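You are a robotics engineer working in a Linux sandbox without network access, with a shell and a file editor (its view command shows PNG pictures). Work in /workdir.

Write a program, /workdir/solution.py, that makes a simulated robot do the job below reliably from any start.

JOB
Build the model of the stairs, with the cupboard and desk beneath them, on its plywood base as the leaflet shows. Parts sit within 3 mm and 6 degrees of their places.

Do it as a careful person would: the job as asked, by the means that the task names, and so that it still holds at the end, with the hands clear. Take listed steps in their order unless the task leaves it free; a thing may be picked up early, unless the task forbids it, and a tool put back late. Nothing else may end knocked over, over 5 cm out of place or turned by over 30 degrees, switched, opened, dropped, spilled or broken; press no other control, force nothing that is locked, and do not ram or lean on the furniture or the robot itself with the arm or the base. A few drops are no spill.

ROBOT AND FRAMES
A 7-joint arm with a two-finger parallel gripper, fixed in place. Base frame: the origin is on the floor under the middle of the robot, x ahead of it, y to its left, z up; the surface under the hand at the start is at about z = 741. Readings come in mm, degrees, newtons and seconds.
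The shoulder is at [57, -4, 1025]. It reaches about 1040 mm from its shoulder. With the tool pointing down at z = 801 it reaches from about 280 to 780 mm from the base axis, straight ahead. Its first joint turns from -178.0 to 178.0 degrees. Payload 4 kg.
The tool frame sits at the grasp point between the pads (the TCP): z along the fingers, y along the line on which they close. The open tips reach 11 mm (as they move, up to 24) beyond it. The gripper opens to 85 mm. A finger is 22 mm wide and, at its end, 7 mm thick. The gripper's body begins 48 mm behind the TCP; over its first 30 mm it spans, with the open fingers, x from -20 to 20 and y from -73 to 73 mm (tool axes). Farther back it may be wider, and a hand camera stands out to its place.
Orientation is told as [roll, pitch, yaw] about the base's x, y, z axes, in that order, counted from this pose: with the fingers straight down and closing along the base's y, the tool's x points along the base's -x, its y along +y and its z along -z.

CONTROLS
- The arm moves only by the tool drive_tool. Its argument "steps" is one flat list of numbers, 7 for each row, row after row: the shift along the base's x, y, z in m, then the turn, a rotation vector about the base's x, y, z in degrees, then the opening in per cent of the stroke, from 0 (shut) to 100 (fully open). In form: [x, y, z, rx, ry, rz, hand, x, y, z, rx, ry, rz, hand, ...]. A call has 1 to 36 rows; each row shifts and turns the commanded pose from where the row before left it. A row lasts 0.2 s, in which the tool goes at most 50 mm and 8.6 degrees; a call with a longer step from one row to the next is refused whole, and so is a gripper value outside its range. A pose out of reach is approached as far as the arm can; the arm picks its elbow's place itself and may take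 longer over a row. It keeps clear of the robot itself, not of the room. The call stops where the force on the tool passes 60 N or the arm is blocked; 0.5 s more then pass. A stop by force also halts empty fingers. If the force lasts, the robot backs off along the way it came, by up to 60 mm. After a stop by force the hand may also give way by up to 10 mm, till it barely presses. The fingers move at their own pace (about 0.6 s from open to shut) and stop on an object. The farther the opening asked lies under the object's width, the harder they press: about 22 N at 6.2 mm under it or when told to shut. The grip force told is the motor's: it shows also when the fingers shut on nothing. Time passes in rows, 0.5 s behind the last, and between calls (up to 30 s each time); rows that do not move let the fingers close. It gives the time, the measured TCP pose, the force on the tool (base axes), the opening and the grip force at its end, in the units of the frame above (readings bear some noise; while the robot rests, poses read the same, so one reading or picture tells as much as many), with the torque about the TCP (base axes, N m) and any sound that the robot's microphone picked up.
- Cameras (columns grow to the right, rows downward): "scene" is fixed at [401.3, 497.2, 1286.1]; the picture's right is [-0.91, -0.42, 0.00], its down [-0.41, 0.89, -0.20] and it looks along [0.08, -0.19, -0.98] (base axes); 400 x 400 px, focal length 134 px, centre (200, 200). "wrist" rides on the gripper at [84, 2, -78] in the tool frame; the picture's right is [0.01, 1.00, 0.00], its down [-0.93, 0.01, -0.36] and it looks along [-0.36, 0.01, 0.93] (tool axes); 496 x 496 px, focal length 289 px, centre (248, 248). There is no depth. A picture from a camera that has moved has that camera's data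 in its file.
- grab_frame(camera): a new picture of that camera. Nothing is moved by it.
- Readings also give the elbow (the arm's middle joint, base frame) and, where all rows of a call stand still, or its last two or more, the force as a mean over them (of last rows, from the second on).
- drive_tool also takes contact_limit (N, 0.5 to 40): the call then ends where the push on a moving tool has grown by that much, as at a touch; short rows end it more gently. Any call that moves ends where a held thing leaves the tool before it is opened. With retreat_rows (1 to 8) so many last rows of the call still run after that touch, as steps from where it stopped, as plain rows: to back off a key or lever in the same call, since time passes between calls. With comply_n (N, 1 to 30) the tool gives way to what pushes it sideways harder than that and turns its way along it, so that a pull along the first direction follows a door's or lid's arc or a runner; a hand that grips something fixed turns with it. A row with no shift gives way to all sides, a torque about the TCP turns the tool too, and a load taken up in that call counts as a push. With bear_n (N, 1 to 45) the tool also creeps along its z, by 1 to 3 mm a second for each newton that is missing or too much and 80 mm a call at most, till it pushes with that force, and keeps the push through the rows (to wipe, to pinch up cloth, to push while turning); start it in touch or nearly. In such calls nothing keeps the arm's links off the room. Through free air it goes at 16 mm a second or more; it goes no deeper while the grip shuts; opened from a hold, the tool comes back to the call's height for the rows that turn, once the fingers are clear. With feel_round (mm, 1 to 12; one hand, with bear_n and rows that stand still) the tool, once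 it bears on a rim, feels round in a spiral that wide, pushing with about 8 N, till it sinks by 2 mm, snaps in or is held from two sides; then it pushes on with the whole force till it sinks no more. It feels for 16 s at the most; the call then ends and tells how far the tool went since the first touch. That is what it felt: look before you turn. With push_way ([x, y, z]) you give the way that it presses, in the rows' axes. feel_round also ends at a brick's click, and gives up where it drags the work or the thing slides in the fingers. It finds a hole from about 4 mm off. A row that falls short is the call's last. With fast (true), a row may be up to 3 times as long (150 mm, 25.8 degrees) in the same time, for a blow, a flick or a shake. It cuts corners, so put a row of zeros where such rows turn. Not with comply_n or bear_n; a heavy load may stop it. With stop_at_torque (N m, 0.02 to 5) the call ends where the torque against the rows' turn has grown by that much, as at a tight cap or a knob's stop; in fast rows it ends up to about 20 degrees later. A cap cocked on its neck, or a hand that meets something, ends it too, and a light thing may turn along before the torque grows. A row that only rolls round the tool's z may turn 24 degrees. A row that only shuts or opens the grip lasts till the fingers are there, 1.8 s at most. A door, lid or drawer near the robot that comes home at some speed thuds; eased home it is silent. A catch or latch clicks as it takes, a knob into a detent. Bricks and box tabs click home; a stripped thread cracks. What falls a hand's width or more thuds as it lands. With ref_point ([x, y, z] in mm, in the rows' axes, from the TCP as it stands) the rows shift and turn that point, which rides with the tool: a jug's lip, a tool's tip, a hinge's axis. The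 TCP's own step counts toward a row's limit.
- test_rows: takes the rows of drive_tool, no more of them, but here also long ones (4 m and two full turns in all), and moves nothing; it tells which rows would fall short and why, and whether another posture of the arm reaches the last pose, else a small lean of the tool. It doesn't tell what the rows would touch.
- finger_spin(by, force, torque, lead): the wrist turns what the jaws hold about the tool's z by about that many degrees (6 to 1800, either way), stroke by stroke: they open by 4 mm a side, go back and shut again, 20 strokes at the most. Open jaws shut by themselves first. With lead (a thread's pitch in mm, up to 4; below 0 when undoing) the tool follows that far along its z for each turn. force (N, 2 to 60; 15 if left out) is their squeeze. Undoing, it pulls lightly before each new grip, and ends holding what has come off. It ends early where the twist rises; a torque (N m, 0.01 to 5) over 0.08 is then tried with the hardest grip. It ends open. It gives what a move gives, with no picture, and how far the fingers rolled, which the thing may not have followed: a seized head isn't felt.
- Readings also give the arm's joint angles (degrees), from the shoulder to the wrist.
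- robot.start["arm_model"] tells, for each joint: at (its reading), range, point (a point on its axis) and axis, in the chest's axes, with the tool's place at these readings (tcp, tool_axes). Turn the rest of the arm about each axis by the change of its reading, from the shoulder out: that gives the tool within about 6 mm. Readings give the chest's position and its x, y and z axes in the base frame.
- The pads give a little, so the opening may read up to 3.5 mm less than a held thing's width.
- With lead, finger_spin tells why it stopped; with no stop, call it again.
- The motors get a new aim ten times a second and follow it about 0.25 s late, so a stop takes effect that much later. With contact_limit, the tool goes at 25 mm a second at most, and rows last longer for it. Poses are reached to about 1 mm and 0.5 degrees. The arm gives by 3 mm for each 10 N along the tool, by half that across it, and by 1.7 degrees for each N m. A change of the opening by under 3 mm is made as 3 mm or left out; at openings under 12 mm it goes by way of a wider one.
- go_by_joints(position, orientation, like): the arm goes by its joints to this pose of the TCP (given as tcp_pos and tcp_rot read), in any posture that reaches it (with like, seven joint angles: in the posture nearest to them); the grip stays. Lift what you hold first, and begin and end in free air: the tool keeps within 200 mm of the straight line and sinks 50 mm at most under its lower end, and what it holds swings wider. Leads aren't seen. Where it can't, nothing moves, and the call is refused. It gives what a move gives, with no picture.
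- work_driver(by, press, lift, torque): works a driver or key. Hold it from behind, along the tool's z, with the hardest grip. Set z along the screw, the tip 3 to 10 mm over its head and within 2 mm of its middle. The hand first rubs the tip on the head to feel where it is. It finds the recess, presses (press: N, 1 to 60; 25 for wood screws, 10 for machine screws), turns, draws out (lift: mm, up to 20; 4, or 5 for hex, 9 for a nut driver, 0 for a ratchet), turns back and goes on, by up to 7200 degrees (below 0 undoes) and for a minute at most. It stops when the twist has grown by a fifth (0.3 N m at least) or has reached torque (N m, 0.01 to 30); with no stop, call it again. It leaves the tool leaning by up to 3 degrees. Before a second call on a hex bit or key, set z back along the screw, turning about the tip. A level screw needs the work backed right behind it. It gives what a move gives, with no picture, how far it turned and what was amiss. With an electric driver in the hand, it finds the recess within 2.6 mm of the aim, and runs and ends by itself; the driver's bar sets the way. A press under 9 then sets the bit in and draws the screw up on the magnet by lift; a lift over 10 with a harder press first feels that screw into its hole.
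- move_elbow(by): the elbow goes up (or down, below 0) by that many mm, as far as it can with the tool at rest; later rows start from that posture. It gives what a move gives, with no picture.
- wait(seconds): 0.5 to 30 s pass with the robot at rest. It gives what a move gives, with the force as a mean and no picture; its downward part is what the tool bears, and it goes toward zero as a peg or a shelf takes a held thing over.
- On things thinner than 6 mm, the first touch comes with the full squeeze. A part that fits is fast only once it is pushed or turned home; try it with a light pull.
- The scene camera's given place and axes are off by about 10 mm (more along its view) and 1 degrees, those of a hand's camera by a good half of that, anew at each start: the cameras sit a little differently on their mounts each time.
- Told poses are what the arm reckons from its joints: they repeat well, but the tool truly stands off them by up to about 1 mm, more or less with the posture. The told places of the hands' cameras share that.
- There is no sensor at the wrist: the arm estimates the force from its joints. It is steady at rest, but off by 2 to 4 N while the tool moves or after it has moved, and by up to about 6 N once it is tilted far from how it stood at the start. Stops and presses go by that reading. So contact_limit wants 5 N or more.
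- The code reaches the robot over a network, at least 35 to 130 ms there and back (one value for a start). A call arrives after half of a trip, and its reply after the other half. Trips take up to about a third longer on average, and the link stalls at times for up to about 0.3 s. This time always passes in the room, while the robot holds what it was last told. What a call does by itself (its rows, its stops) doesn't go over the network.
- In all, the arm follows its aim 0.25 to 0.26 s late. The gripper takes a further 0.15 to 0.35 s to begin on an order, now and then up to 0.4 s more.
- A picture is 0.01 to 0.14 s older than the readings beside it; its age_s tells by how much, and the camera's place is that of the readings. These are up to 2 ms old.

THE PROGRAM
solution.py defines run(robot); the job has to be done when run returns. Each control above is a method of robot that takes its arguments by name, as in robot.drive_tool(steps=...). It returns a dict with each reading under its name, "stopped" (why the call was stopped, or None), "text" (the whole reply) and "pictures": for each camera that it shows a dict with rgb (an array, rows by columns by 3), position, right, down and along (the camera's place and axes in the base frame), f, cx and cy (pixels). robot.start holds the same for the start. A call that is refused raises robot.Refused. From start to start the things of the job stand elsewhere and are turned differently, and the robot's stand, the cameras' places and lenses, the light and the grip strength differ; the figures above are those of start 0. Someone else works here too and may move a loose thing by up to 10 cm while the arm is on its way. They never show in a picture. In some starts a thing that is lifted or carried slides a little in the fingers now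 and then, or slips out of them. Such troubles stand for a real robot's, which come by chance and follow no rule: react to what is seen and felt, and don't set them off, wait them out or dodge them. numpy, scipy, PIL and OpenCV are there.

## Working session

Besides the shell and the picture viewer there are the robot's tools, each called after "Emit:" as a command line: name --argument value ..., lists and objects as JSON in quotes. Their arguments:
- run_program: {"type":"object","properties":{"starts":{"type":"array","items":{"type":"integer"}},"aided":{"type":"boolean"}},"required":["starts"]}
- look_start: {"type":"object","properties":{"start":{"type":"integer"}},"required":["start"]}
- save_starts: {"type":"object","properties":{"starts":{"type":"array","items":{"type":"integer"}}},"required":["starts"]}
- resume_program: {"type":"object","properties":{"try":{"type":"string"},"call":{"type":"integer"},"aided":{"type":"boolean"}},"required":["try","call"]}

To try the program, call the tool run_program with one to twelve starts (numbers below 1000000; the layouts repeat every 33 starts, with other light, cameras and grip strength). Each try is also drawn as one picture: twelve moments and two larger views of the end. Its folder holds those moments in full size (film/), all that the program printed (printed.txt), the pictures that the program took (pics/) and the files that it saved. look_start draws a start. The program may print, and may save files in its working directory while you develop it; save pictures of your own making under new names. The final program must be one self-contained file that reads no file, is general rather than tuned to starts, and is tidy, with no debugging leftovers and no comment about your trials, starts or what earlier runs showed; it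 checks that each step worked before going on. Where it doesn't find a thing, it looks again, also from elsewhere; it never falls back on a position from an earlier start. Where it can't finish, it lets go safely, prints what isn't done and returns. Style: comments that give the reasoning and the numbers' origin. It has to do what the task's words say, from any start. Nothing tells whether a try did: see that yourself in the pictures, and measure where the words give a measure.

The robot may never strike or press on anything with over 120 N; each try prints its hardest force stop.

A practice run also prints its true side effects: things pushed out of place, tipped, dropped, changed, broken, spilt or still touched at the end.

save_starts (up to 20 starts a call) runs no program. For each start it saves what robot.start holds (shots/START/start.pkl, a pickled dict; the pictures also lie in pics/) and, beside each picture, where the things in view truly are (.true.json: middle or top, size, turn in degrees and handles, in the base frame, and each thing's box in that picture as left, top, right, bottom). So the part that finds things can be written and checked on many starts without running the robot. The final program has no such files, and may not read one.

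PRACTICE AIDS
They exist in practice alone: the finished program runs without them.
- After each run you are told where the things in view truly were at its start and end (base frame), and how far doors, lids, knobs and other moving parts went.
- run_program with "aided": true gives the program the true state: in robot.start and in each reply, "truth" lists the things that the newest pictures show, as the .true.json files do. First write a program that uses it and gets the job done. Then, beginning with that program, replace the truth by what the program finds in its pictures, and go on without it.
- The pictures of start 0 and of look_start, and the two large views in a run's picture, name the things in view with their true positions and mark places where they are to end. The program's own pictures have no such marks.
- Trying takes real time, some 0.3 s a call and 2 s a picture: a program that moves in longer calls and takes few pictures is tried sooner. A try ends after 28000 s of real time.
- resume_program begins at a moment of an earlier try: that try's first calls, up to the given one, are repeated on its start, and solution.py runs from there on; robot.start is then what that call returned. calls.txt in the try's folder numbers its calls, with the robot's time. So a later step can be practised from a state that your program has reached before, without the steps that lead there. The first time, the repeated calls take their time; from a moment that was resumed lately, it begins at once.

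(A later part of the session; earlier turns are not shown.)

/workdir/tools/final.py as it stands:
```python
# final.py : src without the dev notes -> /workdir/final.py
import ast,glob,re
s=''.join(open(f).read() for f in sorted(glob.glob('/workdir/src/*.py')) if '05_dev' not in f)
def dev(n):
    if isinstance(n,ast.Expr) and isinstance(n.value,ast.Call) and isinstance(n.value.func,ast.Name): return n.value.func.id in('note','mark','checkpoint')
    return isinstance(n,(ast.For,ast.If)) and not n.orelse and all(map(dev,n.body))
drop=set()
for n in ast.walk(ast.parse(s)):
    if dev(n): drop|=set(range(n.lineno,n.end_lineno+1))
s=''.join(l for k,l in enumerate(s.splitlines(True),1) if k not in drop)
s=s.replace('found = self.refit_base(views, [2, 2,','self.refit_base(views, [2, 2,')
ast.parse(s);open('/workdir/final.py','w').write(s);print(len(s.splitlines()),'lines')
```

Emit:
run_program --starts '[101,103,104,105]' --aided true

```text
start 101: the program ran to its end; ended at 1609 s after 761 calls; force stops 0; side effects: none; picture: runs/036_start101/film.png
truly, at the start (base frame, mm): model cupboard middle [169.0, 835.0, 773.0], turned -179.0 degrees; model desk leg middle [50.0, 506.0, 772.0], turned -44.0 degrees; model desk well middle [-55.0, 774.0, 752.0], turned 22.0 degrees; model desk lid middle [-78.0, 602.0, 758.0], turned -38.0 degrees; wall string middle [115.0, 655.0, 830.0], turned -126.0 degrees; open string middle [72.0, 665.0, 824.0], turned -122.0 degrees; stair tread middle [423.0, 330.0, 758.0], turned 35.0 degrees; newel post middle [494.0, 184.0, 804.0], turned -36.0 degrees; stair tread middle [557.0, 242.0, 758.0], turned 68.0 degrees; baluster middle [429.0, 231.0, 798.0], turned -36.0 degrees; stair tread middle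 [501.0, 402.0, 758.0], turned 42.0 degrees; baluster middle [461.0, 207.0, 798.0], turned -36.0 degrees; stair tread middle [590.0, 326.0, 758.0], turned 47.0 degrees; baluster middle [358.0, 282.0, 798.0], turned -36.0 degrees; stair tread middle [527.0, 473.0, 758.0], turned 60.0 degrees; baluster middle [526.0, 160.0, 798.0], turned -36.0 degrees
truly, at the end (base frame, mm): model cupboard middle [296.0, 549.0, 791.0], turned -36.0 degrees; model desk leg middle [373.0, 493.0, 782.0], turned -36.0 degrees; model desk lid middle [342.0, 512.0, 812.0], turned -36.0 degrees; wall string middle [324.0, 578.0, 837.0], turned -36.0 degrees; open string middle [278.0, 513.0, 834.0], turned -36.0 degrees; stair tread middle [218.0, 606.0, 786.0], turned -36.0 degrees; newel post middle [195.0, 573.0, 826.0], turned 54.0 degrees; stair tread middle [316.0, 535.0, 864.0], turned -36.0 degrees; baluster middle [325.0, 479.0, 924.0], turned 22.0 degrees; stair tread middle [251.0, 582.0, 812.0], turned -36.0 degrees; baluster middle [260.0, 526.0, 872.0], turned 24.0 degrees; stair tread middle [283.0, 559.0, 838.0], turned -36.0 degrees; baluster middle [292.0, 503.0, 898.0], turned 8.0 degrees; stair tread middle [348.0, 512.0, 890.0], turned -35.0 degrees; baluster middle [228.0, 550.0, 846.0], turned 24.0 degrees; stair tread middle [380.0, 488.0, 916.0], turned -36.0 degrees
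Trouble: the cupboard is not where it was.
Trouble: the handrail does not sit in its place.
All parts are seen in their places.

start 103: the program ran to its end; ended at 2026 s after 860 calls; force stops 0; side effects: none; picture: runs/036_start103/film.png
truly, at the start (base frame, mm): model cupboard middle [791.0, 471.0, 765.0], turned 68.0 degrees; model desk leg middle [354.0, 260.0, 764.0], turned -79.0 degrees; model desk well middle [619.0, 439.0, 744.0], turned -101.0 degrees; model desk lid middle [367.0, 447.0, 750.0], turned -127.0 degrees; wall string middle [538.0, 292.0, 822.0], turned 2.0 degrees; open string middle [536.0, 347.0, 819.0], turned 2.0 degrees; stair tread middle [475.0, -95.0, 746.0], turned 4.0 degrees; newel post middle [389.0, -127.0, 796.0], turned -88.0 degrees; stair tread middle [494.0, -306.0, 750.0], turned 2.0 degrees; baluster middle [391.0, -215.0, 790.0], turned -88.0 degrees; stair tread middle [556.0, -141.0, 750.0], turned -1.0 degrees; baluster middle [392.0, -255.0, 790.0], turned -88.0 degrees; stair tread middle [575.0, -296.0, 750.0], turned 10.0 degrees; baluster middle [390.0, -173.0, 790.0], turned -88.0 degrees; stair tread middle [638.0, -137.0, 750.0], turned 19.0 degrees; baluster middle [395.0, -335.0, 790.0], turned -88.0 degrees
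truly, at the end (base frame, mm): model cupboard middle [564.0, 84.0, 784.0], turned -89.0 degrees; model desk leg middle [566.0, -10.0, 774.0], turned -89.0 degrees; model desk lid middle [563.0, 24.0, 805.0], turned -88.0 degrees; wall string middle [603.0, 79.0, 829.0], turned -89.0 degrees; open string middle [523.0, 77.0, 826.0], turned -89.0 degrees; stair tread middle [563.0, 100.0, 830.0], turned 91.0 degrees; newel post middle [526.0, -21.0, 948.0], turned -56.0 degrees; stair tread middle [562.0, 140.0, 804.0], turned -89.0 degrees; baluster middle [522.0, 139.0, 838.0], turned -58.0 degrees; stair tread middle [561.0, 180.0, 778.0], turned -89.0 degrees; baluster middle [525.0, 19.0, 916.0], turned -29.0 degrees; stair tread middle [564.0, 60.0, 856.0], turned -89.0 degrees; baluster middle [524.0, 59.0, 890.0], turned -43.0 degrees; stair tread middle [566.0, -20.0, 908.0], turned -89.0 degrees; baluster middle [523.0, 99.0, 864.0], turned -29.0 degrees; stair tread middle [565.0, 20.0, 882.0], turned -89.0 degrees
Trouble: the handrail does not sit in its place.
Trouble: the handrail slipped out of the fingers.
All parts are seen in their places.

start 104: the program ran to its end; ended at 1429 s after 667 calls; force stops 0; side effects: none; picture: runs/036_start104/film.png
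truly, at the start (base frame, mm): model cupboard middle [167.0, 731.0, 772.0], turned -138.0 degrees; model desk leg middle [76.0, 387.0, 771.0], turned -22.0 degrees; model desk well middle [77.0, 644.0, 751.0], turned -129.0 degrees; model desk lid middle [-24.0, 518.0, 756.0], turned -107.0 degrees; wall string middle [185.0, 541.0, 828.0], turned -127.0 degrees; open string middle [114.0, 579.0, 823.0], turned -127.0 degrees; stair tread middle [496.0, 215.0, 757.0], turned 68.0 degrees; newel post middle [488.0, 109.0, 802.0], turned -37.0 degrees; stair tread middle [600.0, 131.0, 757.0], turned 40.0 degrees; baluster middle [418.0, 162.0, 796.0], turned -37.0 degrees; stair tread middle [565.0, 278.0, 757.0], turned 59.0 degrees; baluster middle [455.0, 134.0, 796.0], turned -37.0 degrees; stair tread middle [645.0, 171.0, 757.0], turned 39.0 degrees; baluster middle [552.0, 60.0, 796.0], turned -37.0 degrees; stair tread middle [596.0, 347.0, 757.0], turned 67.0 degrees; baluster middle [584.0, 36.0, 796.0], turned -37.0 degrees
truly, at the end (base frame, mm): model cupboard middle [363.0, 430.0, 790.0], turned -37.0 degrees; model desk leg middle [439.0, 373.0, 781.0], turned 143.0 degrees; model desk lid middle [409.0, 392.0, 811.0], turned -37.0 degrees; wall string middle [393.0, 458.0, 835.0], turned -37.0 degrees; open string middle [344.0, 395.0, 833.0], turned -37.0 degrees; stair tread middle [414.0, 391.0, 889.0], turned -37.0 degrees; newel post middle [422.0, 335.0, 954.0], turned 10.0 degrees; stair tread middle [287.0, 488.0, 785.0], turned -37.0 degrees; baluster middle [294.0, 432.0, 844.0], turned -7.0 degrees; stair tread middle [350.0, 440.0, 837.0], turned -37.0 degrees; baluster middle [390.0, 360.0, 922.0], turned 23.0 degrees; stair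 tread middle [319.0, 464.0, 811.0], turned -38.0 degrees; baluster middle [358.0, 384.0, 896.0], turned 23.0 degrees; stair tread middle [446.0, 367.0, 915.0], turned -37.0 degrees; baluster middle [326.0, 408.0, 870.0], turned 8.0 degrees; stair tread middle [382.0, 416.0, 863.0], turned -37.0 degrees
Trouble: the desk well slipped out of the fingers.
All parts are seen in their places.

start 105: the program ran to its end; ended at 1601 s after 692 calls; force stops 0; side effects: none; picture: runs/036_start105/film.png
truly, at the start (base frame, mm): model cupboard middle [146.0, 490.0, 759.0], turned -92.0 degrees; model desk leg middle [204.0, 435.0, 758.0], turned -37.0 degrees; model desk well middle [143.0, 689.0, 738.0], turned 127.0 degrees; model desk lid middle [83.0, 584.0, 744.0], turned 118.0 degrees; wall string middle [259.0, 622.0, 815.0], turned 48.0 degrees; open string middle [300.0, 586.0, 813.0], turned 48.0 degrees; stair tread middle [582.0, 223.0, 744.0], turned 53.0 degrees; newel post middle [628.0, 78.0, 789.0], turned -42.0 degrees; stair tread middle [692.0, 108.0, 742.0], turned 47.0 degrees; baluster middle [537.0, 159.0, 783.0], turned -42.0 degrees; stair tread middle [659.0, 295.0, 744.0], turned 45.0 degrees; baluster middle [598.0, 104.0, 783.0], turned -42.0 degrees; stair tread middle [724.0, 168.0, 744.0], turned 42.0 degrees; baluster middle [503.0, 190.0, 783.0], turned -42.0 degrees; stair tread middle [708.0, 422.0, 734.0], turned 62.0 degrees; baluster middle [658.0, 51.0, 783.0], turned -42.0 degrees
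truly, at the end (base frame, mm): model cupboard middle [469.0, 462.0, 777.0], turned -42.0 degrees; model desk leg middle [540.0, 398.0, 768.0], turned -42.0 degrees; model desk well middle [513.0, 422.0, 796.0], turned 138.0 degrees; model desk lid middle [512.0, 420.0, 798.0], turned -42.0 degrees; wall string middle [500.0, 487.0, 822.0], turned -42.0 degrees; open string middle [446.0, 427.0, 820.0], turned -42.0 degrees; stair tread middle [397.0, 525.0, 772.0], turned -42.0 degrees; newel post middle [520.0, 362.0, 941.0], turned 3.0 degrees; stair tread middle [546.0, 392.0, 902.0], turned -42.0 degrees; baluster middle [489.0, 389.0, 909.0], turned 18.0 degrees; stair tread middle [457.0, 472.0, 824.0], turned -42.0 degrees; baluster middle [460.0, 415.0, 883.0], turned 18.0 degrees; stair tread middle [427.0, 498.0, 798.0], turned -42.0 degrees; baluster middle [400.0, 468.0, 831.0], turned -11.0 degrees; stair tread middle [516.0, 419.0, 876.0], turned 138.0 degrees; baluster middle [430.0, 442.0, 857.0], turned 17.0 degrees
Trouble: the tread is not where it was.
All parts are seen in their places.
```

```bash
cd /workdir; ls runs | tail -5; cd tools; python3 chk.py 036 2>&1 | cut -c1-200 | head -60
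```

```text
035_start101
036_start101
036_start103
036_start104
036_start105
036_start101 worst 1.0 luster12 tilt 0 tread9 turn 0.9 tread10 unlisted l post17 ndrail18
036_start103 worst 1.8 sk lid3 tilt 0 tread9 turn 0.5 tread9 unlisted
036_start104 worst 1.3 string4 tilt 0 tread9 turn 0.8 tread7 unlisted ndrail18
036_start105 worst 1.3 sk lid3 tilt 0 tread9 turn 0.1 tread9 unlisted
```

```bash
cd /workdir; ls runs/036*; for d in runs/036*; do echo $d; grep -hE "LEAN|STRAIGHTEN|CYCLE|REVIEW handrail|Traceback" $d/*.txt | cut -c1-180 | head -20; done; df -h . | tail -1
```

```text
runs/036_start101:
calls.txt
film
film.png
log.pkl
notes.txt
pics
printed.txt
solution.py

runs/036_start103:
calls.txt
film
film.png
log.pkl
notes.txt
pics
printed.txt
solution.py

runs/036_start104:
calls.txt
film
film.png
log.pkl
notes.txt
pics
printed.txt
solution.py

runs/036_start105:
calls.txt
film
film.png
log.pkl
notes.txt
pics
printed.txt
solution.py
runs/036_start101
LEAN 0 0.00 0.00 0.00 0.00 0.00
CYCLE rack 1
LEAN -7 0.33 0.61 0.60 0.27 0.27
STRAIGHTEN (-0.1 0.0 -0.4 | 0.3 -0.0 0.1) [-0.8  0.3  9.3]
LEAN 0 0.57 0.35 0.36 0.36 0.34
STRAIGHTEN (-0.1 -0.3 0.4 | -0.1 0.0 -0.2) [-1.9 -1.5  9.8]
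LEAN 0 0.60 0.32 0.36 0.35 0.33
LEAN 0 0.66 0.24 0.25 0.27 0.24
REVIEW handrail 0.60 455 (0.7 0.4 0.0 | -0.3 0.0 -0.3) 178
CYCLE rack -1
LEAN 6 0.28 0.20 0.20 0.66 0.63
STRAIGHTEN (-0.1 -0.3 0.8 | -0.1 0.2 0.3) [-0.8 -2.2  7.6]
LEAN 0 0.67 0.24 0.27 0.25 0.23
REVIEW handrail 0.62 473 (0.6 0.8 0.1 | -0.3 0.0 -0.5) 190
LEAN 0 0.66 0.25 0.27 0.24 0.23
REVIEW handrail 0.60 455 (0.4 0.9 0.1 | -0.2 0.0 -0.4) 194
CYCLE [0. 0. 4.]
LEAN 0 0.67 0.24 0.28 0.26 0.24
LEAN 0 0.66 0.24 0.26 0.25 0.23
REVIEW handrail 0.61 452 (0.4 0.5 0.2 | -0.2 -0.0 -0.2) 220
runs/036_start103
CYCLE rack -1
LEAN 6 0.33 0.25 0.26 0.70 0.69
STRAIGHTEN (0.6 -0.4 0.9 | -0.3 0.3 0.3) [0.  0.2 7.2]
LEAN 0 0.71 0.32 0.33 0.35 0.34
LEAN 0 0.69 0.25 0.28 0.26 0.25
REVIEW handrail 0.66 465 (0.5 0.8 -0.3 | -0.2 -0.1 -0.2) 161
CYCLE rack 1
LEAN -6 0.28 0.61 0.67 0.22 0.21
STRAIGHTEN (0.9 0.3 0.5 | -0.2 -0.0 0.0) [1.6 0.4 4.7]
LEAN 0 0.70 0.24 0.26 0.28 0.27
REVIEW handrail 0.66 467 (0.4 0.0 -0.4 | -0.2 -0.1 -0.0) 173
LEAN 0 0.69 0.24 0.25 0.28 0.26
REVIEW handrail 0.66 460 (0.5 0.1 -0.0 | -0.2 -0.1 -0.1) 177
CYCLE [-0.  -1.8 -0. ]
LEAN 0 0.66 0.26 0.27 0.27 0.26
LEAN 0 0.70 0.27 0.28 0.29 0.27
LEAN 0 0.69 0.26 0.27 0.27 0.25
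REVIEW handrail 0.67 461 (0.0 0.9 -0.3 | -0.1 -0.1 -0.3) 253
runs/036_start104
CYCLE rack 1
LEAN -7 0.33 0.71 0.69 0.27 0.26
STRAIGHTEN (-0.0 0.2 0.6 | -0.3 0.2 0.2) [1.  0.2 7.5]
LEAN 0 0.71 0.32 0.34 0.34 0.32
LEAN 0 0.71 0.24 0.27 0.29 0.26
REVIEW handrail 0.70 427 (0.2 0.0 0.0 | -0.2 -0.1 -0.4) 162
CYCLE rack -1
LEAN 6 0.29 0.21 0.21 0.71 0.70
STRAIGHTEN (0.9 0.4 0.6 | -0.2 -0.4 0.1) [ 0.2 -0.6  5.1]
LEAN 0 0.72 0.27 0.30 0.27 0.26
REVIEW handrail 0.70 428 (0.5 1.0 0.2 | -0.2 -0.1 -0.2) 174
LEAN 0 0.71 0.26 0.30 0.27 0.25
REVIEW handrail 0.71 428 (0.5 0.9 0.0 | -0.2 -0.1 -0.3) 178
CYCLE [-0.  -1.8 -0. ]
LEAN 0 0.71 0.26 0.29 0.27 0.26
REVIEW handrail 0.71 431 (0.5 0.2 -0.1 | -0.2 -0.0 -0.2) 191
runs/036_start105
CYCLE rack -1
LEAN 7 0.33 0.32 0.32 0.59 0.61
STRAIGHTEN (0.6 -0.6 0.0 | -0.1 0.2 0.1) [-0.6 -3.6  6.2]
LEAN 0 0.61 0.35 0.36 0.38 0.35
LEAN 0 0.61 0.24 0.26 0.25 0.24
REVIEW handrail 0.56 495 (0.5 0.9 0.2 | 0.2 0.0 0.0) 172
CYCLE rack 1
LEAN -6 0.25 0.59 0.61 0.20 0.20
STRAIGHTEN (-0.1 0.0 0.1 | -0.1 -0.1 0.1) [1.3 1.1 5.7]
LEAN 0 0.62 0.23 0.24 0.28 0.26
REVIEW handrail 0.56 496 (0.3 -0.2 0.1 | 0.4 0.0 0.3) 184
LEAN 0 0.62 0.24 0.24 0.27 0.26
REVIEW handrail 0.57 497 (0.7 -0.2 0.2 | -0.2 0.0 -0.0) 188
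CYCLE [-0.  -1.8 -0. ]
LEAN 0 0.62 0.23 0.24 0.28 0.26
REVIEW handrail 0.56 494 (0.6 -0.0 0.0 | -0.2 0.0 -0.1) 201
/dev/vda        252G  3.7G   78G   5% /
```

```bash
cd /workdir; rm -rf runs/*/pics; python3 tools/final.py; python3 tools/lint.py | head -20; awk 'length>120' final.py | wc -l; wc final.py; grep -nE "truth|open\(|pickle|note\(|DEV|start [0-9]|earlier|trial|tried" final.py | cut -c1-160 | head -20
```

```text
2521 lines
unused arg room 2152
unused name ENOUGH 1179
unused name CELL 797
unused name LEVEL_STEP 797
undefined set()
1
  2521  18033 137417 final.py
1075:        self.note(robot.start)
1080:    def note(self, reply):
1108:            self.note(self.robot.drive_tool(steps=np.ravel(rows[first:first + 36]).tolist(), **options))
1136:                self.note(self.robot.go_by_joints(position=T[:3, 3].tolist(), like=list(map(float, posture(T)[0])),
1224:        self.tries = collections.Counter()   # how often each grip has been tried on the part in work
1426:        def tried(slide, start):
1432:        found = tried(np.eye(4), pads @ before)
1439:            found = max([found] + [tried(slide, found.pose) for slide in slides],
1464:                arm.note(arm.robot.move_elbow(by=float(sunk)))
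2270:        found, _ = max(fits, key=lambda tried: tried[0].support - abs(tried[1]) / 100)
```

```bash
cd /workdir; sed -n 1,420p final.py
```

```text
"""Builds the model stairs, with the cupboard and desk beneath them, on their plywood base.

The order is the leaflet's: cupboard and desk leg, desk well, lid, both strings, treads, balusters, newel
posts, handrail.

1. The base is found, the hand's camera is calibrated on it, and its height is taken by a touch.
2. Pictures of the whole mat give the places of the leaflet and of the 19 parts.
3. Each part is measured again just before it is gripped, once more in the fingers, and then lowered onto its
   pins or into its slots under a force limit. A picture has to show it in its place before the next is taken.
4. A part that has been moved or has slipped is searched for. If it lies badly, it is nudged free or put down
   for a new grip.
5. The finished model is looked over from its open sides.

Sizes are those of the kit and the hand as the pictures show them. The weights in the costs only rank choices
that have all passed the reach and clearance tests.
"""
import collections
import contextlib
import functools
import heapq
import itertools

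import cv2
import numpy as np
from scipy.optimize import linprog
from scipy.spatial import ConvexHull
from scipy.spatial.transform import Rotation

# ----------------------------------------------------------------------------
# Rigid geometry. A pose is a 4 x 4 matrix; lengths are in mm, angles in degrees.
# ----------------------------------------------------------------------------

EX, EY, EZ = np.eye(3)


def pose(position=(0, 0, 0), axes=np.eye(3)):
    T = np.eye(4)
    T[:3, :3], T[:3, 3] = axes, position
    return T


def shift(x=0.0, y=0.0, z=0.0):
    return pose((x, y, z))


def turn(vector, about=(0, 0, 0)):
    """The turn by a rotation vector about a point."""
    R = cv2.Rodrigues(np.radians(vector))[0]
    return pose(about - R @ about, R)


def inv(T):
    return pose(-T[:3, :3].T @ T[:3, 3], T[:3, :3].T)


def apply(T, points):
    return np.asarray(points) @ T[:3, :3].T + T[:3, 3]


def norm(v):
    return np.sqrt(np.square(v).sum(-1))


def unit(v):
    return v / np.maximum(norm(v), 1e-9)[..., None]


def wrap(angle):
    return (angle + 180) % 360 - 180


def bearing(v):
    return np.degrees(np.arctan2(v[1], v[0]))


def angle_between(a, b):
    return np.degrees(np.arccos(np.clip(unit(a) @ unit(b), -1, 1)))


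def turn_between(A, B):
    """The rotation vector, in the outer frame, that takes A's axes to B's."""
    return Rotation.from_matrix(B[:3, :3] @ A[:3, :3].T).as_rotvec(degrees=True)


def turn_onto(a, b):
    """The least rotation vector that takes the direction a to b."""
    return unit(np.cross(a, b)) * angle_between(a, b)


def along_line(a, b, spacing):
    """Evenly spread points between a and b, the ends left out."""
    n = max(1, int(round(norm(b - a) / spacing)))
    return a + np.outer((np.arange(n) + 0.5) / n, b - a)


class Solid:
    """A convex body, kept as its corners, face planes and edges."""

    def __init__(self, corners):
        self.corners = np.array(corners, float)
        hull = ConvexHull(self.corners)
        planes, face = np.unique(hull.equations.round(5) + 0.0, axis=0, return_inverse=True)
        self.normals, self.offsets = planes[:, :3], planes[:, 3]
        self.triangles = list(zip(self.corners[hull.simplices], hull.equations[:, :3]))
        self.edges = []
        for i, neighbours in enumerate(hull.neighbors):
            for k, j in enumerate(neighbours):
                if face[i] < face[j]:
                    a, b = self.corners[np.delete(hull.simplices[i], k)]
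                    self.edges.append((a, b, self.normals[face[i]], self.normals[face[j]]))

    def distance(self, points):
        """Signed distance; it errs on the small side beyond edges and corners."""
        return (self.normals @ points.T + self.offsets[:, None]).max(0)

    def hides(self, points, eye):
        """Which of the lines from the points to the eye pass through the body."""
        start = self.normals @ points.T + self.offsets[:, None]
        rate = (self.normals @ eye + self.offsets)[:, None] - start
        cross = -start / np.where(abs(rate) < 1e-9, -1e-9, rate)
        enter = np.where(rate < 1e-9, cross, 0).max(0)
        leave = np.where(rate >= 1e-9, cross, 1).min(0)
        return np.maximum(enter, 0) < np.minimum(leave, 1)

    def skin(self, spacing):
        """Points spread over the faces, with their normals."""
        points, normals = [], []
        for (a, b, c), normal in self.triangles:
            n = int(round(norm(np.cross(b - a, c - a)) / 2 / spacing ** 2))
            uv = (0.3 + np.outer(np.arange(n), (0.7549, 0.5698))) % 1   # an even (R2) sequence
            uv = np.where(uv.sum(1, keepdims=True) > 1, 1 - uv, uv)
            points.append(a + uv @ [b - a, c - a])
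            normals.append(np.tile(normal, (n, 1)))
        return np.vstack(points), np.vstack(normals)

    def cloud(self, spacing):
        """Points on the corners, edges and faces, for clearance tests."""
        lines = [along_line(a, b, spacing) for a, b, _, _ in self.edges if norm(b - a) > spacing]
        return np.vstack([self.corners, self.skin(spacing)[0]] + lines)


def box(xs, ys, zs):
    """A box; a single number stands for a size centred on zero."""
    return Solid(list(itertools.product(*[(-s / 2, s / 2) if np.isscalar(s) else s for s in (xs, ys, zs)])))


def circle(x, y, z, radius, n=12):
    a = np.arange(n) * 2 * np.pi / n
    return np.c_[x + radius * np.cos(a), y + radius * np.sin(a), np.full(n, z)]


def rectangle(x, y, z, length, width):
    return np.array([(x + i * length / 2, y + j * width / 2, z) for i, j in ((-1, -1), (1, -1), (1, 1), (-1, 1))])


def rod(x, y, zs, radius):
    return Solid(np.vstack([circle(x, y, z, radius, 8) for z in zs]))


def edge_shows(look, n1, n2):
    """Whether the edge between faces with these normals can be seen from the direction `look`."""
    a, b = (look * n1).sum(-1), (look * n2).sum(-1)
    blunt = abs((n1 * n2).sum(-1) - 0.8) < 0.199       # such an edge shows only as a silhouette
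    return (np.maximum(a, b) > 0.05) & ~(blunt & (np.minimum(a, b) > 0.05))


COLOURS = ("wood", "brown", "white", "slate")


class Shape:
    """What a thing looks like and the room that it takes.

    colour  one of the COLOURS; the faces whose normals are listed as `slate` have that colour instead
    solids  convex pieces whose outer edges show in pictures
    marks   (closed outline, face normal): rims of holes and slots
    turned  (x, y, [(z, radius), ...]): round pieces, which show their silhouette
    spacing of the points on an edge; `most` limits their number, so that long edges do not outweigh details
    """

    def __init__(self, colour, solids=(), marks=(), turned=(), slate=(), spacing=3.0, most=100):
        self.turned = turned
        rods = [rod(x, y, (z0, z1), (r0 + r1) / 2) for x, y, profile in turned
                for (z0, r0), (z1, r1) in zip(profile, profile[1:]) if z1 - z0 > 1]
        self.opaque, self.solids = list(solids) or rods, list(solids) + rods
        self.flat_sided = bool(solids)
        self.cloud = np.vstack([s.cloud(max(8, spacing)) for s in self.solids])
        self.corners = self.cloud[ConvexHull(self.cloud).vertices]
        self.low, self.high = self.corners.min(0), self.corners.max(0)
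        self.centre, self.radius = (self.low + self.high) / 2, norm(self.high - self.low) / 2
        self.spacing = max(spacing, 2 * self.radius / most)
        self.long_axis = np.linalg.eigh(np.cov(self.cloud.T))[1][:, -1]

        # One row per edge point: place, tangent and the normals of the two faces that meet there.
        rows = [np.zeros((0, 4, 3))]
        for solid in solids:
            for a, b, n1, n2 in solid.edges:
                p = along_line(a, b, max(spacing, norm(b - a) / most))
                # Where another piece covers one of the faces, there is no edge to see.
                for n, m in ((n1, n2), (n2, n1)):
                    p = p[self.distance(p + 0.1 * n - 0.3 * unit(m - (m @ n) * n)) > 0]
                rows.append(np.stack(np.broadcast_arrays(p, unit(b - a), n1, n2), 1))
        for outline, n in marks:
            for a, b in zip(outline, np.roll(outline, -1, 0)):
                rows.append(np.stack(np.broadcast_arrays(along_line(a, b, spacing), unit(b - a), n, n), 1))
        out = circle(0, 0, 0, 1, 24)
        for x, y, profile in turned:
            slopes = unit(np.diff(profile, axis=0))
            for (z, r), (dz0, dr0), (dz1, dr1) in zip(profile[1:], slopes, slopes[1:]):
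                if dr0 * dz1 > dr1 * dz0:       # a rim, not a groove
                    rim = (x, y, z) + r * out, np.cross(EZ, out), dz0 * out - dr0 * EZ, dz1 * out - dr1 * EZ
                    rows.append(np.stack(rim, 1)[::1 if r > 4 else 2])
        self.edges = np.vstack(rows)

        points, normals = map(np.vstack, zip(*[s.skin(2 * spacing if solids else spacing) for s in self.opaque]))
        outside = self.distance(points + 0.1 * normals) > 0
        self.skin, self.skin_normals = points[outside], normals[outside]
        self.balance = self.skin.mean(0)       # the centre of mass, near enough
        self.skin_colours = np.full(len(self.skin), COLOURS.index(colour))
        for normal in slate:
            self.skin_colours[self.skin @ normal > (self.corners @ normal).max() - 0.1] = COLOURS.index("slate")

    def wire(self):
        """Like edges, but a round piece counts as a prism."""
        return self.edges if self.flat_sided else np.vstack([
            np.stack(np.broadcast_arrays(along_line(a, b, 4), EZ, n1, n2), 1)
            for solid in self.solids for a, b, n1, n2 in solid.edges if a[2] != b[2]])

    def lines(self):
        """The ends of the straight edges, with pieces that lie in line joined."""
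        if not self.flat_sided:
            return [np.array([(self.high[0], 0, z) for z in (0, self.high[2])])]
        pieces = collections.defaultdict(list)
        for p, t, _, _ in self.edges:
            t = t * np.sign(t @ (1, 0.1, 0.01))
            pieces[tuple(np.round(np.r_[10 * t, np.cross(p, t)] + 0.01))].append((p @ t, *p))
        return [np.array([min(points), max(points)])[:, 1:] for points in pieces.values()]

    def distance(self, points):
        return np.min([s.distance(points) for s in self.solids], 0)

    def laid(self, R):
        """The pose, turned as R, with the middle over the origin and the lowest point at z = 0."""
        return pose(-apply(R, self.centre) * (1, 1, 0) - apply(R, self.corners)[:, 2].min() * EZ) @ R

    def hides(self, points, eye):
        return np.any([s.hides(points, eye) for s in self.opaque], 0)

    def outline(self, eye):
        """The edge points that an eye in the shape's frame can see, and their tangents."""
        p, t, n1, n2 = self.edges.transpose(1, 0, 2)
        seen = edge_shows(unit(eye - p), n1, n2)
        points, tangents = [p[seen]], [t[seen]]
        for x, y, profile in self.turned:
            foot = np.array([x, y, 0.0])
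            e = eye - foot
            towards = unit(e * (1, 1, 0))
            for (z0, r0), (z1, r1) in zip(profile, profile[1:]):
                # The eye's rays graze a cone where its normal is square to them.
                cosine = (r0 + (r1 - r0) / max(z1 - z0, 1e-6) * (e[2] - z0)) / max(norm(e[:2]), 1e-6)
                if z1 > z0 and abs(cosine) < 0.9:
                    for side in (-1, 1):
                        out = cosine * towards + side * np.sqrt(1 - cosine ** 2) * np.cross(EZ, towards)
                        a, b = foot + r0 * out + z0 * EZ, foot + r1 * out + z1 * EZ
                        points.append(along_line(a, b, 2.0))
                        tangents.append(np.tile(unit(b - a), (len(points[-1]), 1)))
        points, tangents = np.vstack(points), np.vstack(tangents)
        look = unit(eye - points)
        if self.flat_sided:
            hidden = self.hides(points + 0.5 * look, eye)
        else:
            ray = points[:, None] + look[:, None] * np.arange(1.0, 100, 1.5)[:, None]
            z, r = np.transpose(self.turned[0][2])
            hidden = (norm(ray[..., :2]) < np.interp(ray[..., 2], z, r, 0, 0) - 0.1).any(1)
        return points[~hidden], tangents[~hidden]


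# ----------------------------------------------------------------------------
# The kit. Sizes are measured from the parts. The model frame has its origin in
# the middle of the base's top, x up the stairs, y to the wall string and z up.
# A part's own frame has the axes that it will have in the finished model.
# ----------------------------------------------------------------------------

BASE_THICK, SLOT_DEPTH, TREAD_THICK, TENON = 18.0, 8.0, 6.0, 17.0
RUN, RISE, FIRST_RISE = 40.0, 26.0, 28.0
STRING_Y, CUPBOARD_X, LEG_X = 40.0, -14.0, 88.5
STEP_X = -102.0 + RUN * np.arange(6)          # pins and holes of the strings
STEP_Z = FIRST_RISE + RISE * np.arange(6)     # over a string's foot
PITCH = np.degrees(np.arctan2(RISE, RUN))
RAIL_AXES = turn(-PITCH * EY)                 # x along the handrail


def pin(x, y, z, height, radius):
    return x, y, [(z, radius), (z + height - 2, radius), (z + height, radius / 2)]


def holes(places, z_top, z_bottom, radius):
    return [(circle(x, y, z, radius), n) for x, y in places
            for z, n in ((z_top, EZ), (z_bottom, -EZ)) if z is not None]


def plate(outline, thickness=12.0):
    """An upright board with a convex outline in x and z."""
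    return Solid([(x, y, z) for x, z in outline for y in (-thickness / 2, thickness / 2)])


def open_string_boards():
    def soffit(x):
        return 8 + (x + 80) * RISE / RUN
    boards = [box((-120, -80), 12, (0, FIRST_RISE)), box((106, 120), 12, (0, STEP_Z[5]))]
    for k in range(1, 6):
        a, b = -120 + RUN * k, min(-80 + RUN * k, 106)
        boards.append(plate([(a, soffit(a)), (b, soffit(b)), (b, STEP_Z[k]), (a, STEP_Z[k])]))
    return boards


def rail_pieces():
    """A 12 x 10 bar with rounded corners, and a block at each end."""
    section = [(i * y, j * z / np.cos(np.radians(PITCH))) for y, z in ((5.95, 3.7), (4.65, 5))
               for i in (-1, 1) for j in (-1, 1)]
    bar = Solid([(x, y, z + x * RISE / RUN) for x in (-92.15, 92.15) for y, z in section])
    return [bar] + [box((92.15 * s, 107.85 * s), 15.7, (58.15 * s, 71.85 * s)) for s in (-1, 1)]


BASE = Shape("wood", [box(296, 128, (-BASE_THICK, 0))],
             [(rectangle(x, y, 0, length + 0.6, width + 0.6), EZ) for x, y, length, width in
              ((0, STRING_Y, 240, 12), (-100, -STRING_Y, 40, 12), (113, -STRING_Y, 14, 12), (LEG_X, 0, 12, 50))],
             [pin(CUPBOARD_X + x, 6, 0, 9.5, 2.5) for x in (-11, 11)], spacing=4.0)
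CUPBOARD = Shape("wood", [box(44, 50, (0, 56)), box((22, 38), 50, (30, 40))],
                 [(rectangle(0, 0, 56, 40.9, 46.9), EZ)], [pin(32, 0, 40, 6, 2)], slate=[EZ])
LEG = Shape("wood", [box(12, 50, (0, 48))], turned=[pin(0, 0, 48, 6, 2)], spacing=2.5)
WELL = Shape("wood", [box(89.5, 50, (0, 4))] + [box(89.5, (21.6 * s, 25 * s), (4, 14)) for s in (-1, 1)]
             + [box((41.35 * s, 44.75 * s), 43.2, (4, 14)) for s in (-1, 1)],
             holes(((-35.25, 0), (35.25, 0)), 4, 0, 2.4))
LID = Shape("wood", [box(89.4, (-27.8, 25), (0, 2.5)), box(82, 42, (-3, 0)),      # top, plug and splayed lip
                     Solid([(x, y, z) for x in (-44.7, 44.7)
                            for y, z in ((-27.8, 2.5), (-25.7, 0), (-28.1, -13.4), (-30.6, -13))])])
WALL_STRING = Shape("wood", [box((x - 18, x + 22), 12, (0, z)) for x, z in zip(STEP_X, STEP_Z)],
                    turned=[pin(x, 0, z, 6, 2.5) for x, z in zip(STEP_X, STEP_Z)], slate=[EY, -EY], spacing=4.0)
OPEN_STRING = Shape("white", open_string_boards(),
                    [(circle(x, 0, z, 2.8), EZ) for x, z in zip(STEP_X, STEP_Z)], spacing=4.0)
TREAD = Shape("wood", [box(43, 100, (0, TREAD_THICK))], holes(((0, -STRING_Y), (0, STRING_Y)), TREAD_THICK, 0, 2.9))
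TENON_PROFILE = [(0, 0), (0, 1.3), (2, 2.5), (TENON, 2.5)]
BALUSTER = Shape("white", turned=[(0, 0, TENON_PROFILE + [
    (TENON, 5), (31, 5), (34.5, 3.8), (40.3, 5), (90, 4.2), (95, 2.6), (95, 0)])])
NEWEL = Shape("brown", turned=[(0, 0, TENON_PROFILE + [
    (TENON, 6.9), (38, 6.9), (42, 4.4), (49, 6.3), (73, 4.7), (77, 6.9), (97, 6.9),
    (97, 2.5), (105, 2.5), (107, 1.3), (107, 0)])])
RAIL = Shape("brown", rail_pieces(), holes([(-100, 0)], -58, -72, 2.9) + holes([(100, 0)], 72, 58, 2.9),
             spacing=2.0, most=30)
LEAFLET = Shape("white", [Solid([(x, y, z) for x in (-210, 210)
                                 for y, z in ((0, 5.4), (150, 265.2), (151, 264.6), (1, 4.8))])], spacing=10.0)


def fitting(x, y, length, width, height):
    return box((x - length / 2, x + length / 2), (y - width / 2, y + width / 2), (-BASE_THICK, height - BASE_THICK))


# The racks are fixed to the bench like the base, so they are given in the model frame.
MAT_X, MAT_Y = (-550, 530), (-250, 430)
POST_RACK = Shape("white", [fitting(303.5, -180, 242, 32, 22)])
RACKS = [POST_RACK] + [Shape("white", bars, spacing=10.0) for bars in (
    [fitting(x, -6, 10, 208, 10) for x in (210, 260, 342, 392)] + [fitting(301, 93, 192, 10, 5)],
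    [fitting(x, y, length, 18, 18) for x, length in ((-281.5, 9), (-242.5, 41), (-203.5, 9)) for y in (-120, 93.5)]
    + [fitting(-242.5, -13, 15, 196, 6)],
    [fitting(x, -165, 12, 50, 12) for x in (-70, 70)] + [fitting(0, -144, 128, 10, 5)],
    [fitting(x, -177.5, 10, 30, 15) for x in (-375, -325)] + [fitting(-350, -167, 40, 10, 5)])]
STRING_SLOTS = [(x, y, -12) for x in (-270, -215) for y in (-120, 93.5)]
# The wall, and room for whatever stands on the bench beyond the mat's ends.
SURROUNDINGS = [Shape("white", [solid], spacing=100.0) for solid in (
    fitting(0, MAT_Y[1] + 100, 1600, 200, 900),
    fitting(MAT_X[0] - 170, 90, 300, 680, 80), fitting(MAT_X[1] + 170, 90, 300, 680, 80))]


FINGER_WIDTH = 22.0


def tip_reach(opening):
    """How far the fingertips stand beyond the TCP: they swing on 57.5 mm links."""
    return np.sqrt(57.5 ** 2 - (opening / 2 - 5.7) ** 2) - 32.6


def finger_solids(opening):
    """Pad, backing and links of both fingers, in the tool frame."""
    y, tip = opening / 2, tip_reach(opening)
    knuckle = 64 + 0.11 * opening
    outlines = [(FINGER_WIDTH, [(y, tip), (y + 7.5, tip), (y + 7.5, tip - 38), (y, tip - 38)]),
                (16, [(y + 7, tip - 6), (y + 11.5, tip - 6), (y + 13.3, tip - 11), (y + 14, tip - 38),
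                      (y + 7, tip - 38)]),
                (42, [(y + 2, tip - 39), (y + 15, tip - 38), (y + 32, tip - 44), (knuckle, tip - 80),
                      (knuckle, tip - 96), (40, -95), (10, -95), (y + 1, tip - 48)])]
    return [Solid([(x, side * v, z) for v, z in outline for x in (-width / 2, width / 2)])
            for width, outline in outlines for side in (-1, 1)]


# Palm, wrist, camera, its bracket, the arm's own camera housing and the cable box, in the tool frame,
# as the fixed camera shows them. The link behind the wrist is flattened and does not turn with the tool.
HAND_BODY = np.vstack([solid.cloud(11) for solid in (
    box(42, 80, (-90, -60)), Solid(np.vstack([circle(0, 0, z, 39) for z in (-225, -84)])),
    box((72, 106), 40, (-114, -74)), box((36, 85), 20, (-120, -104)),
    box((35, 75), 94, (-165, -135)), box((-59, -36), 44, (-128, -82)))])
WRIST_LINK = np.vstack([circle(0, 0, z, 39, 18) * (1, 1 + min(-z - 225, 60) / 200, 1) for z in range(-240, -350, -15)])


@functools.lru_cache(maxsize=None)
def finger_cloud(opening):
    return np.vstack([solid.cloud(6 if k < 4 else 12) for k, solid in enumerate(finger_solids(opening))])


# ----------------------------------------------------------------------------
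# How each kind of part lies, is held and goes in.
# ----------------------------------------------------------------------------

# pose is the tool's, in the part's frame. A rough grip only serves to set a part on another face.
Grip = collections.namedtuple("Grip", "cost pose width rough")
# Near the bench the hand can lean 61 degrees with its camera up and 43 with it down: a good quarter turn in all.
WIDE_LEANS = (0, 20, 36, 45, 54)
```

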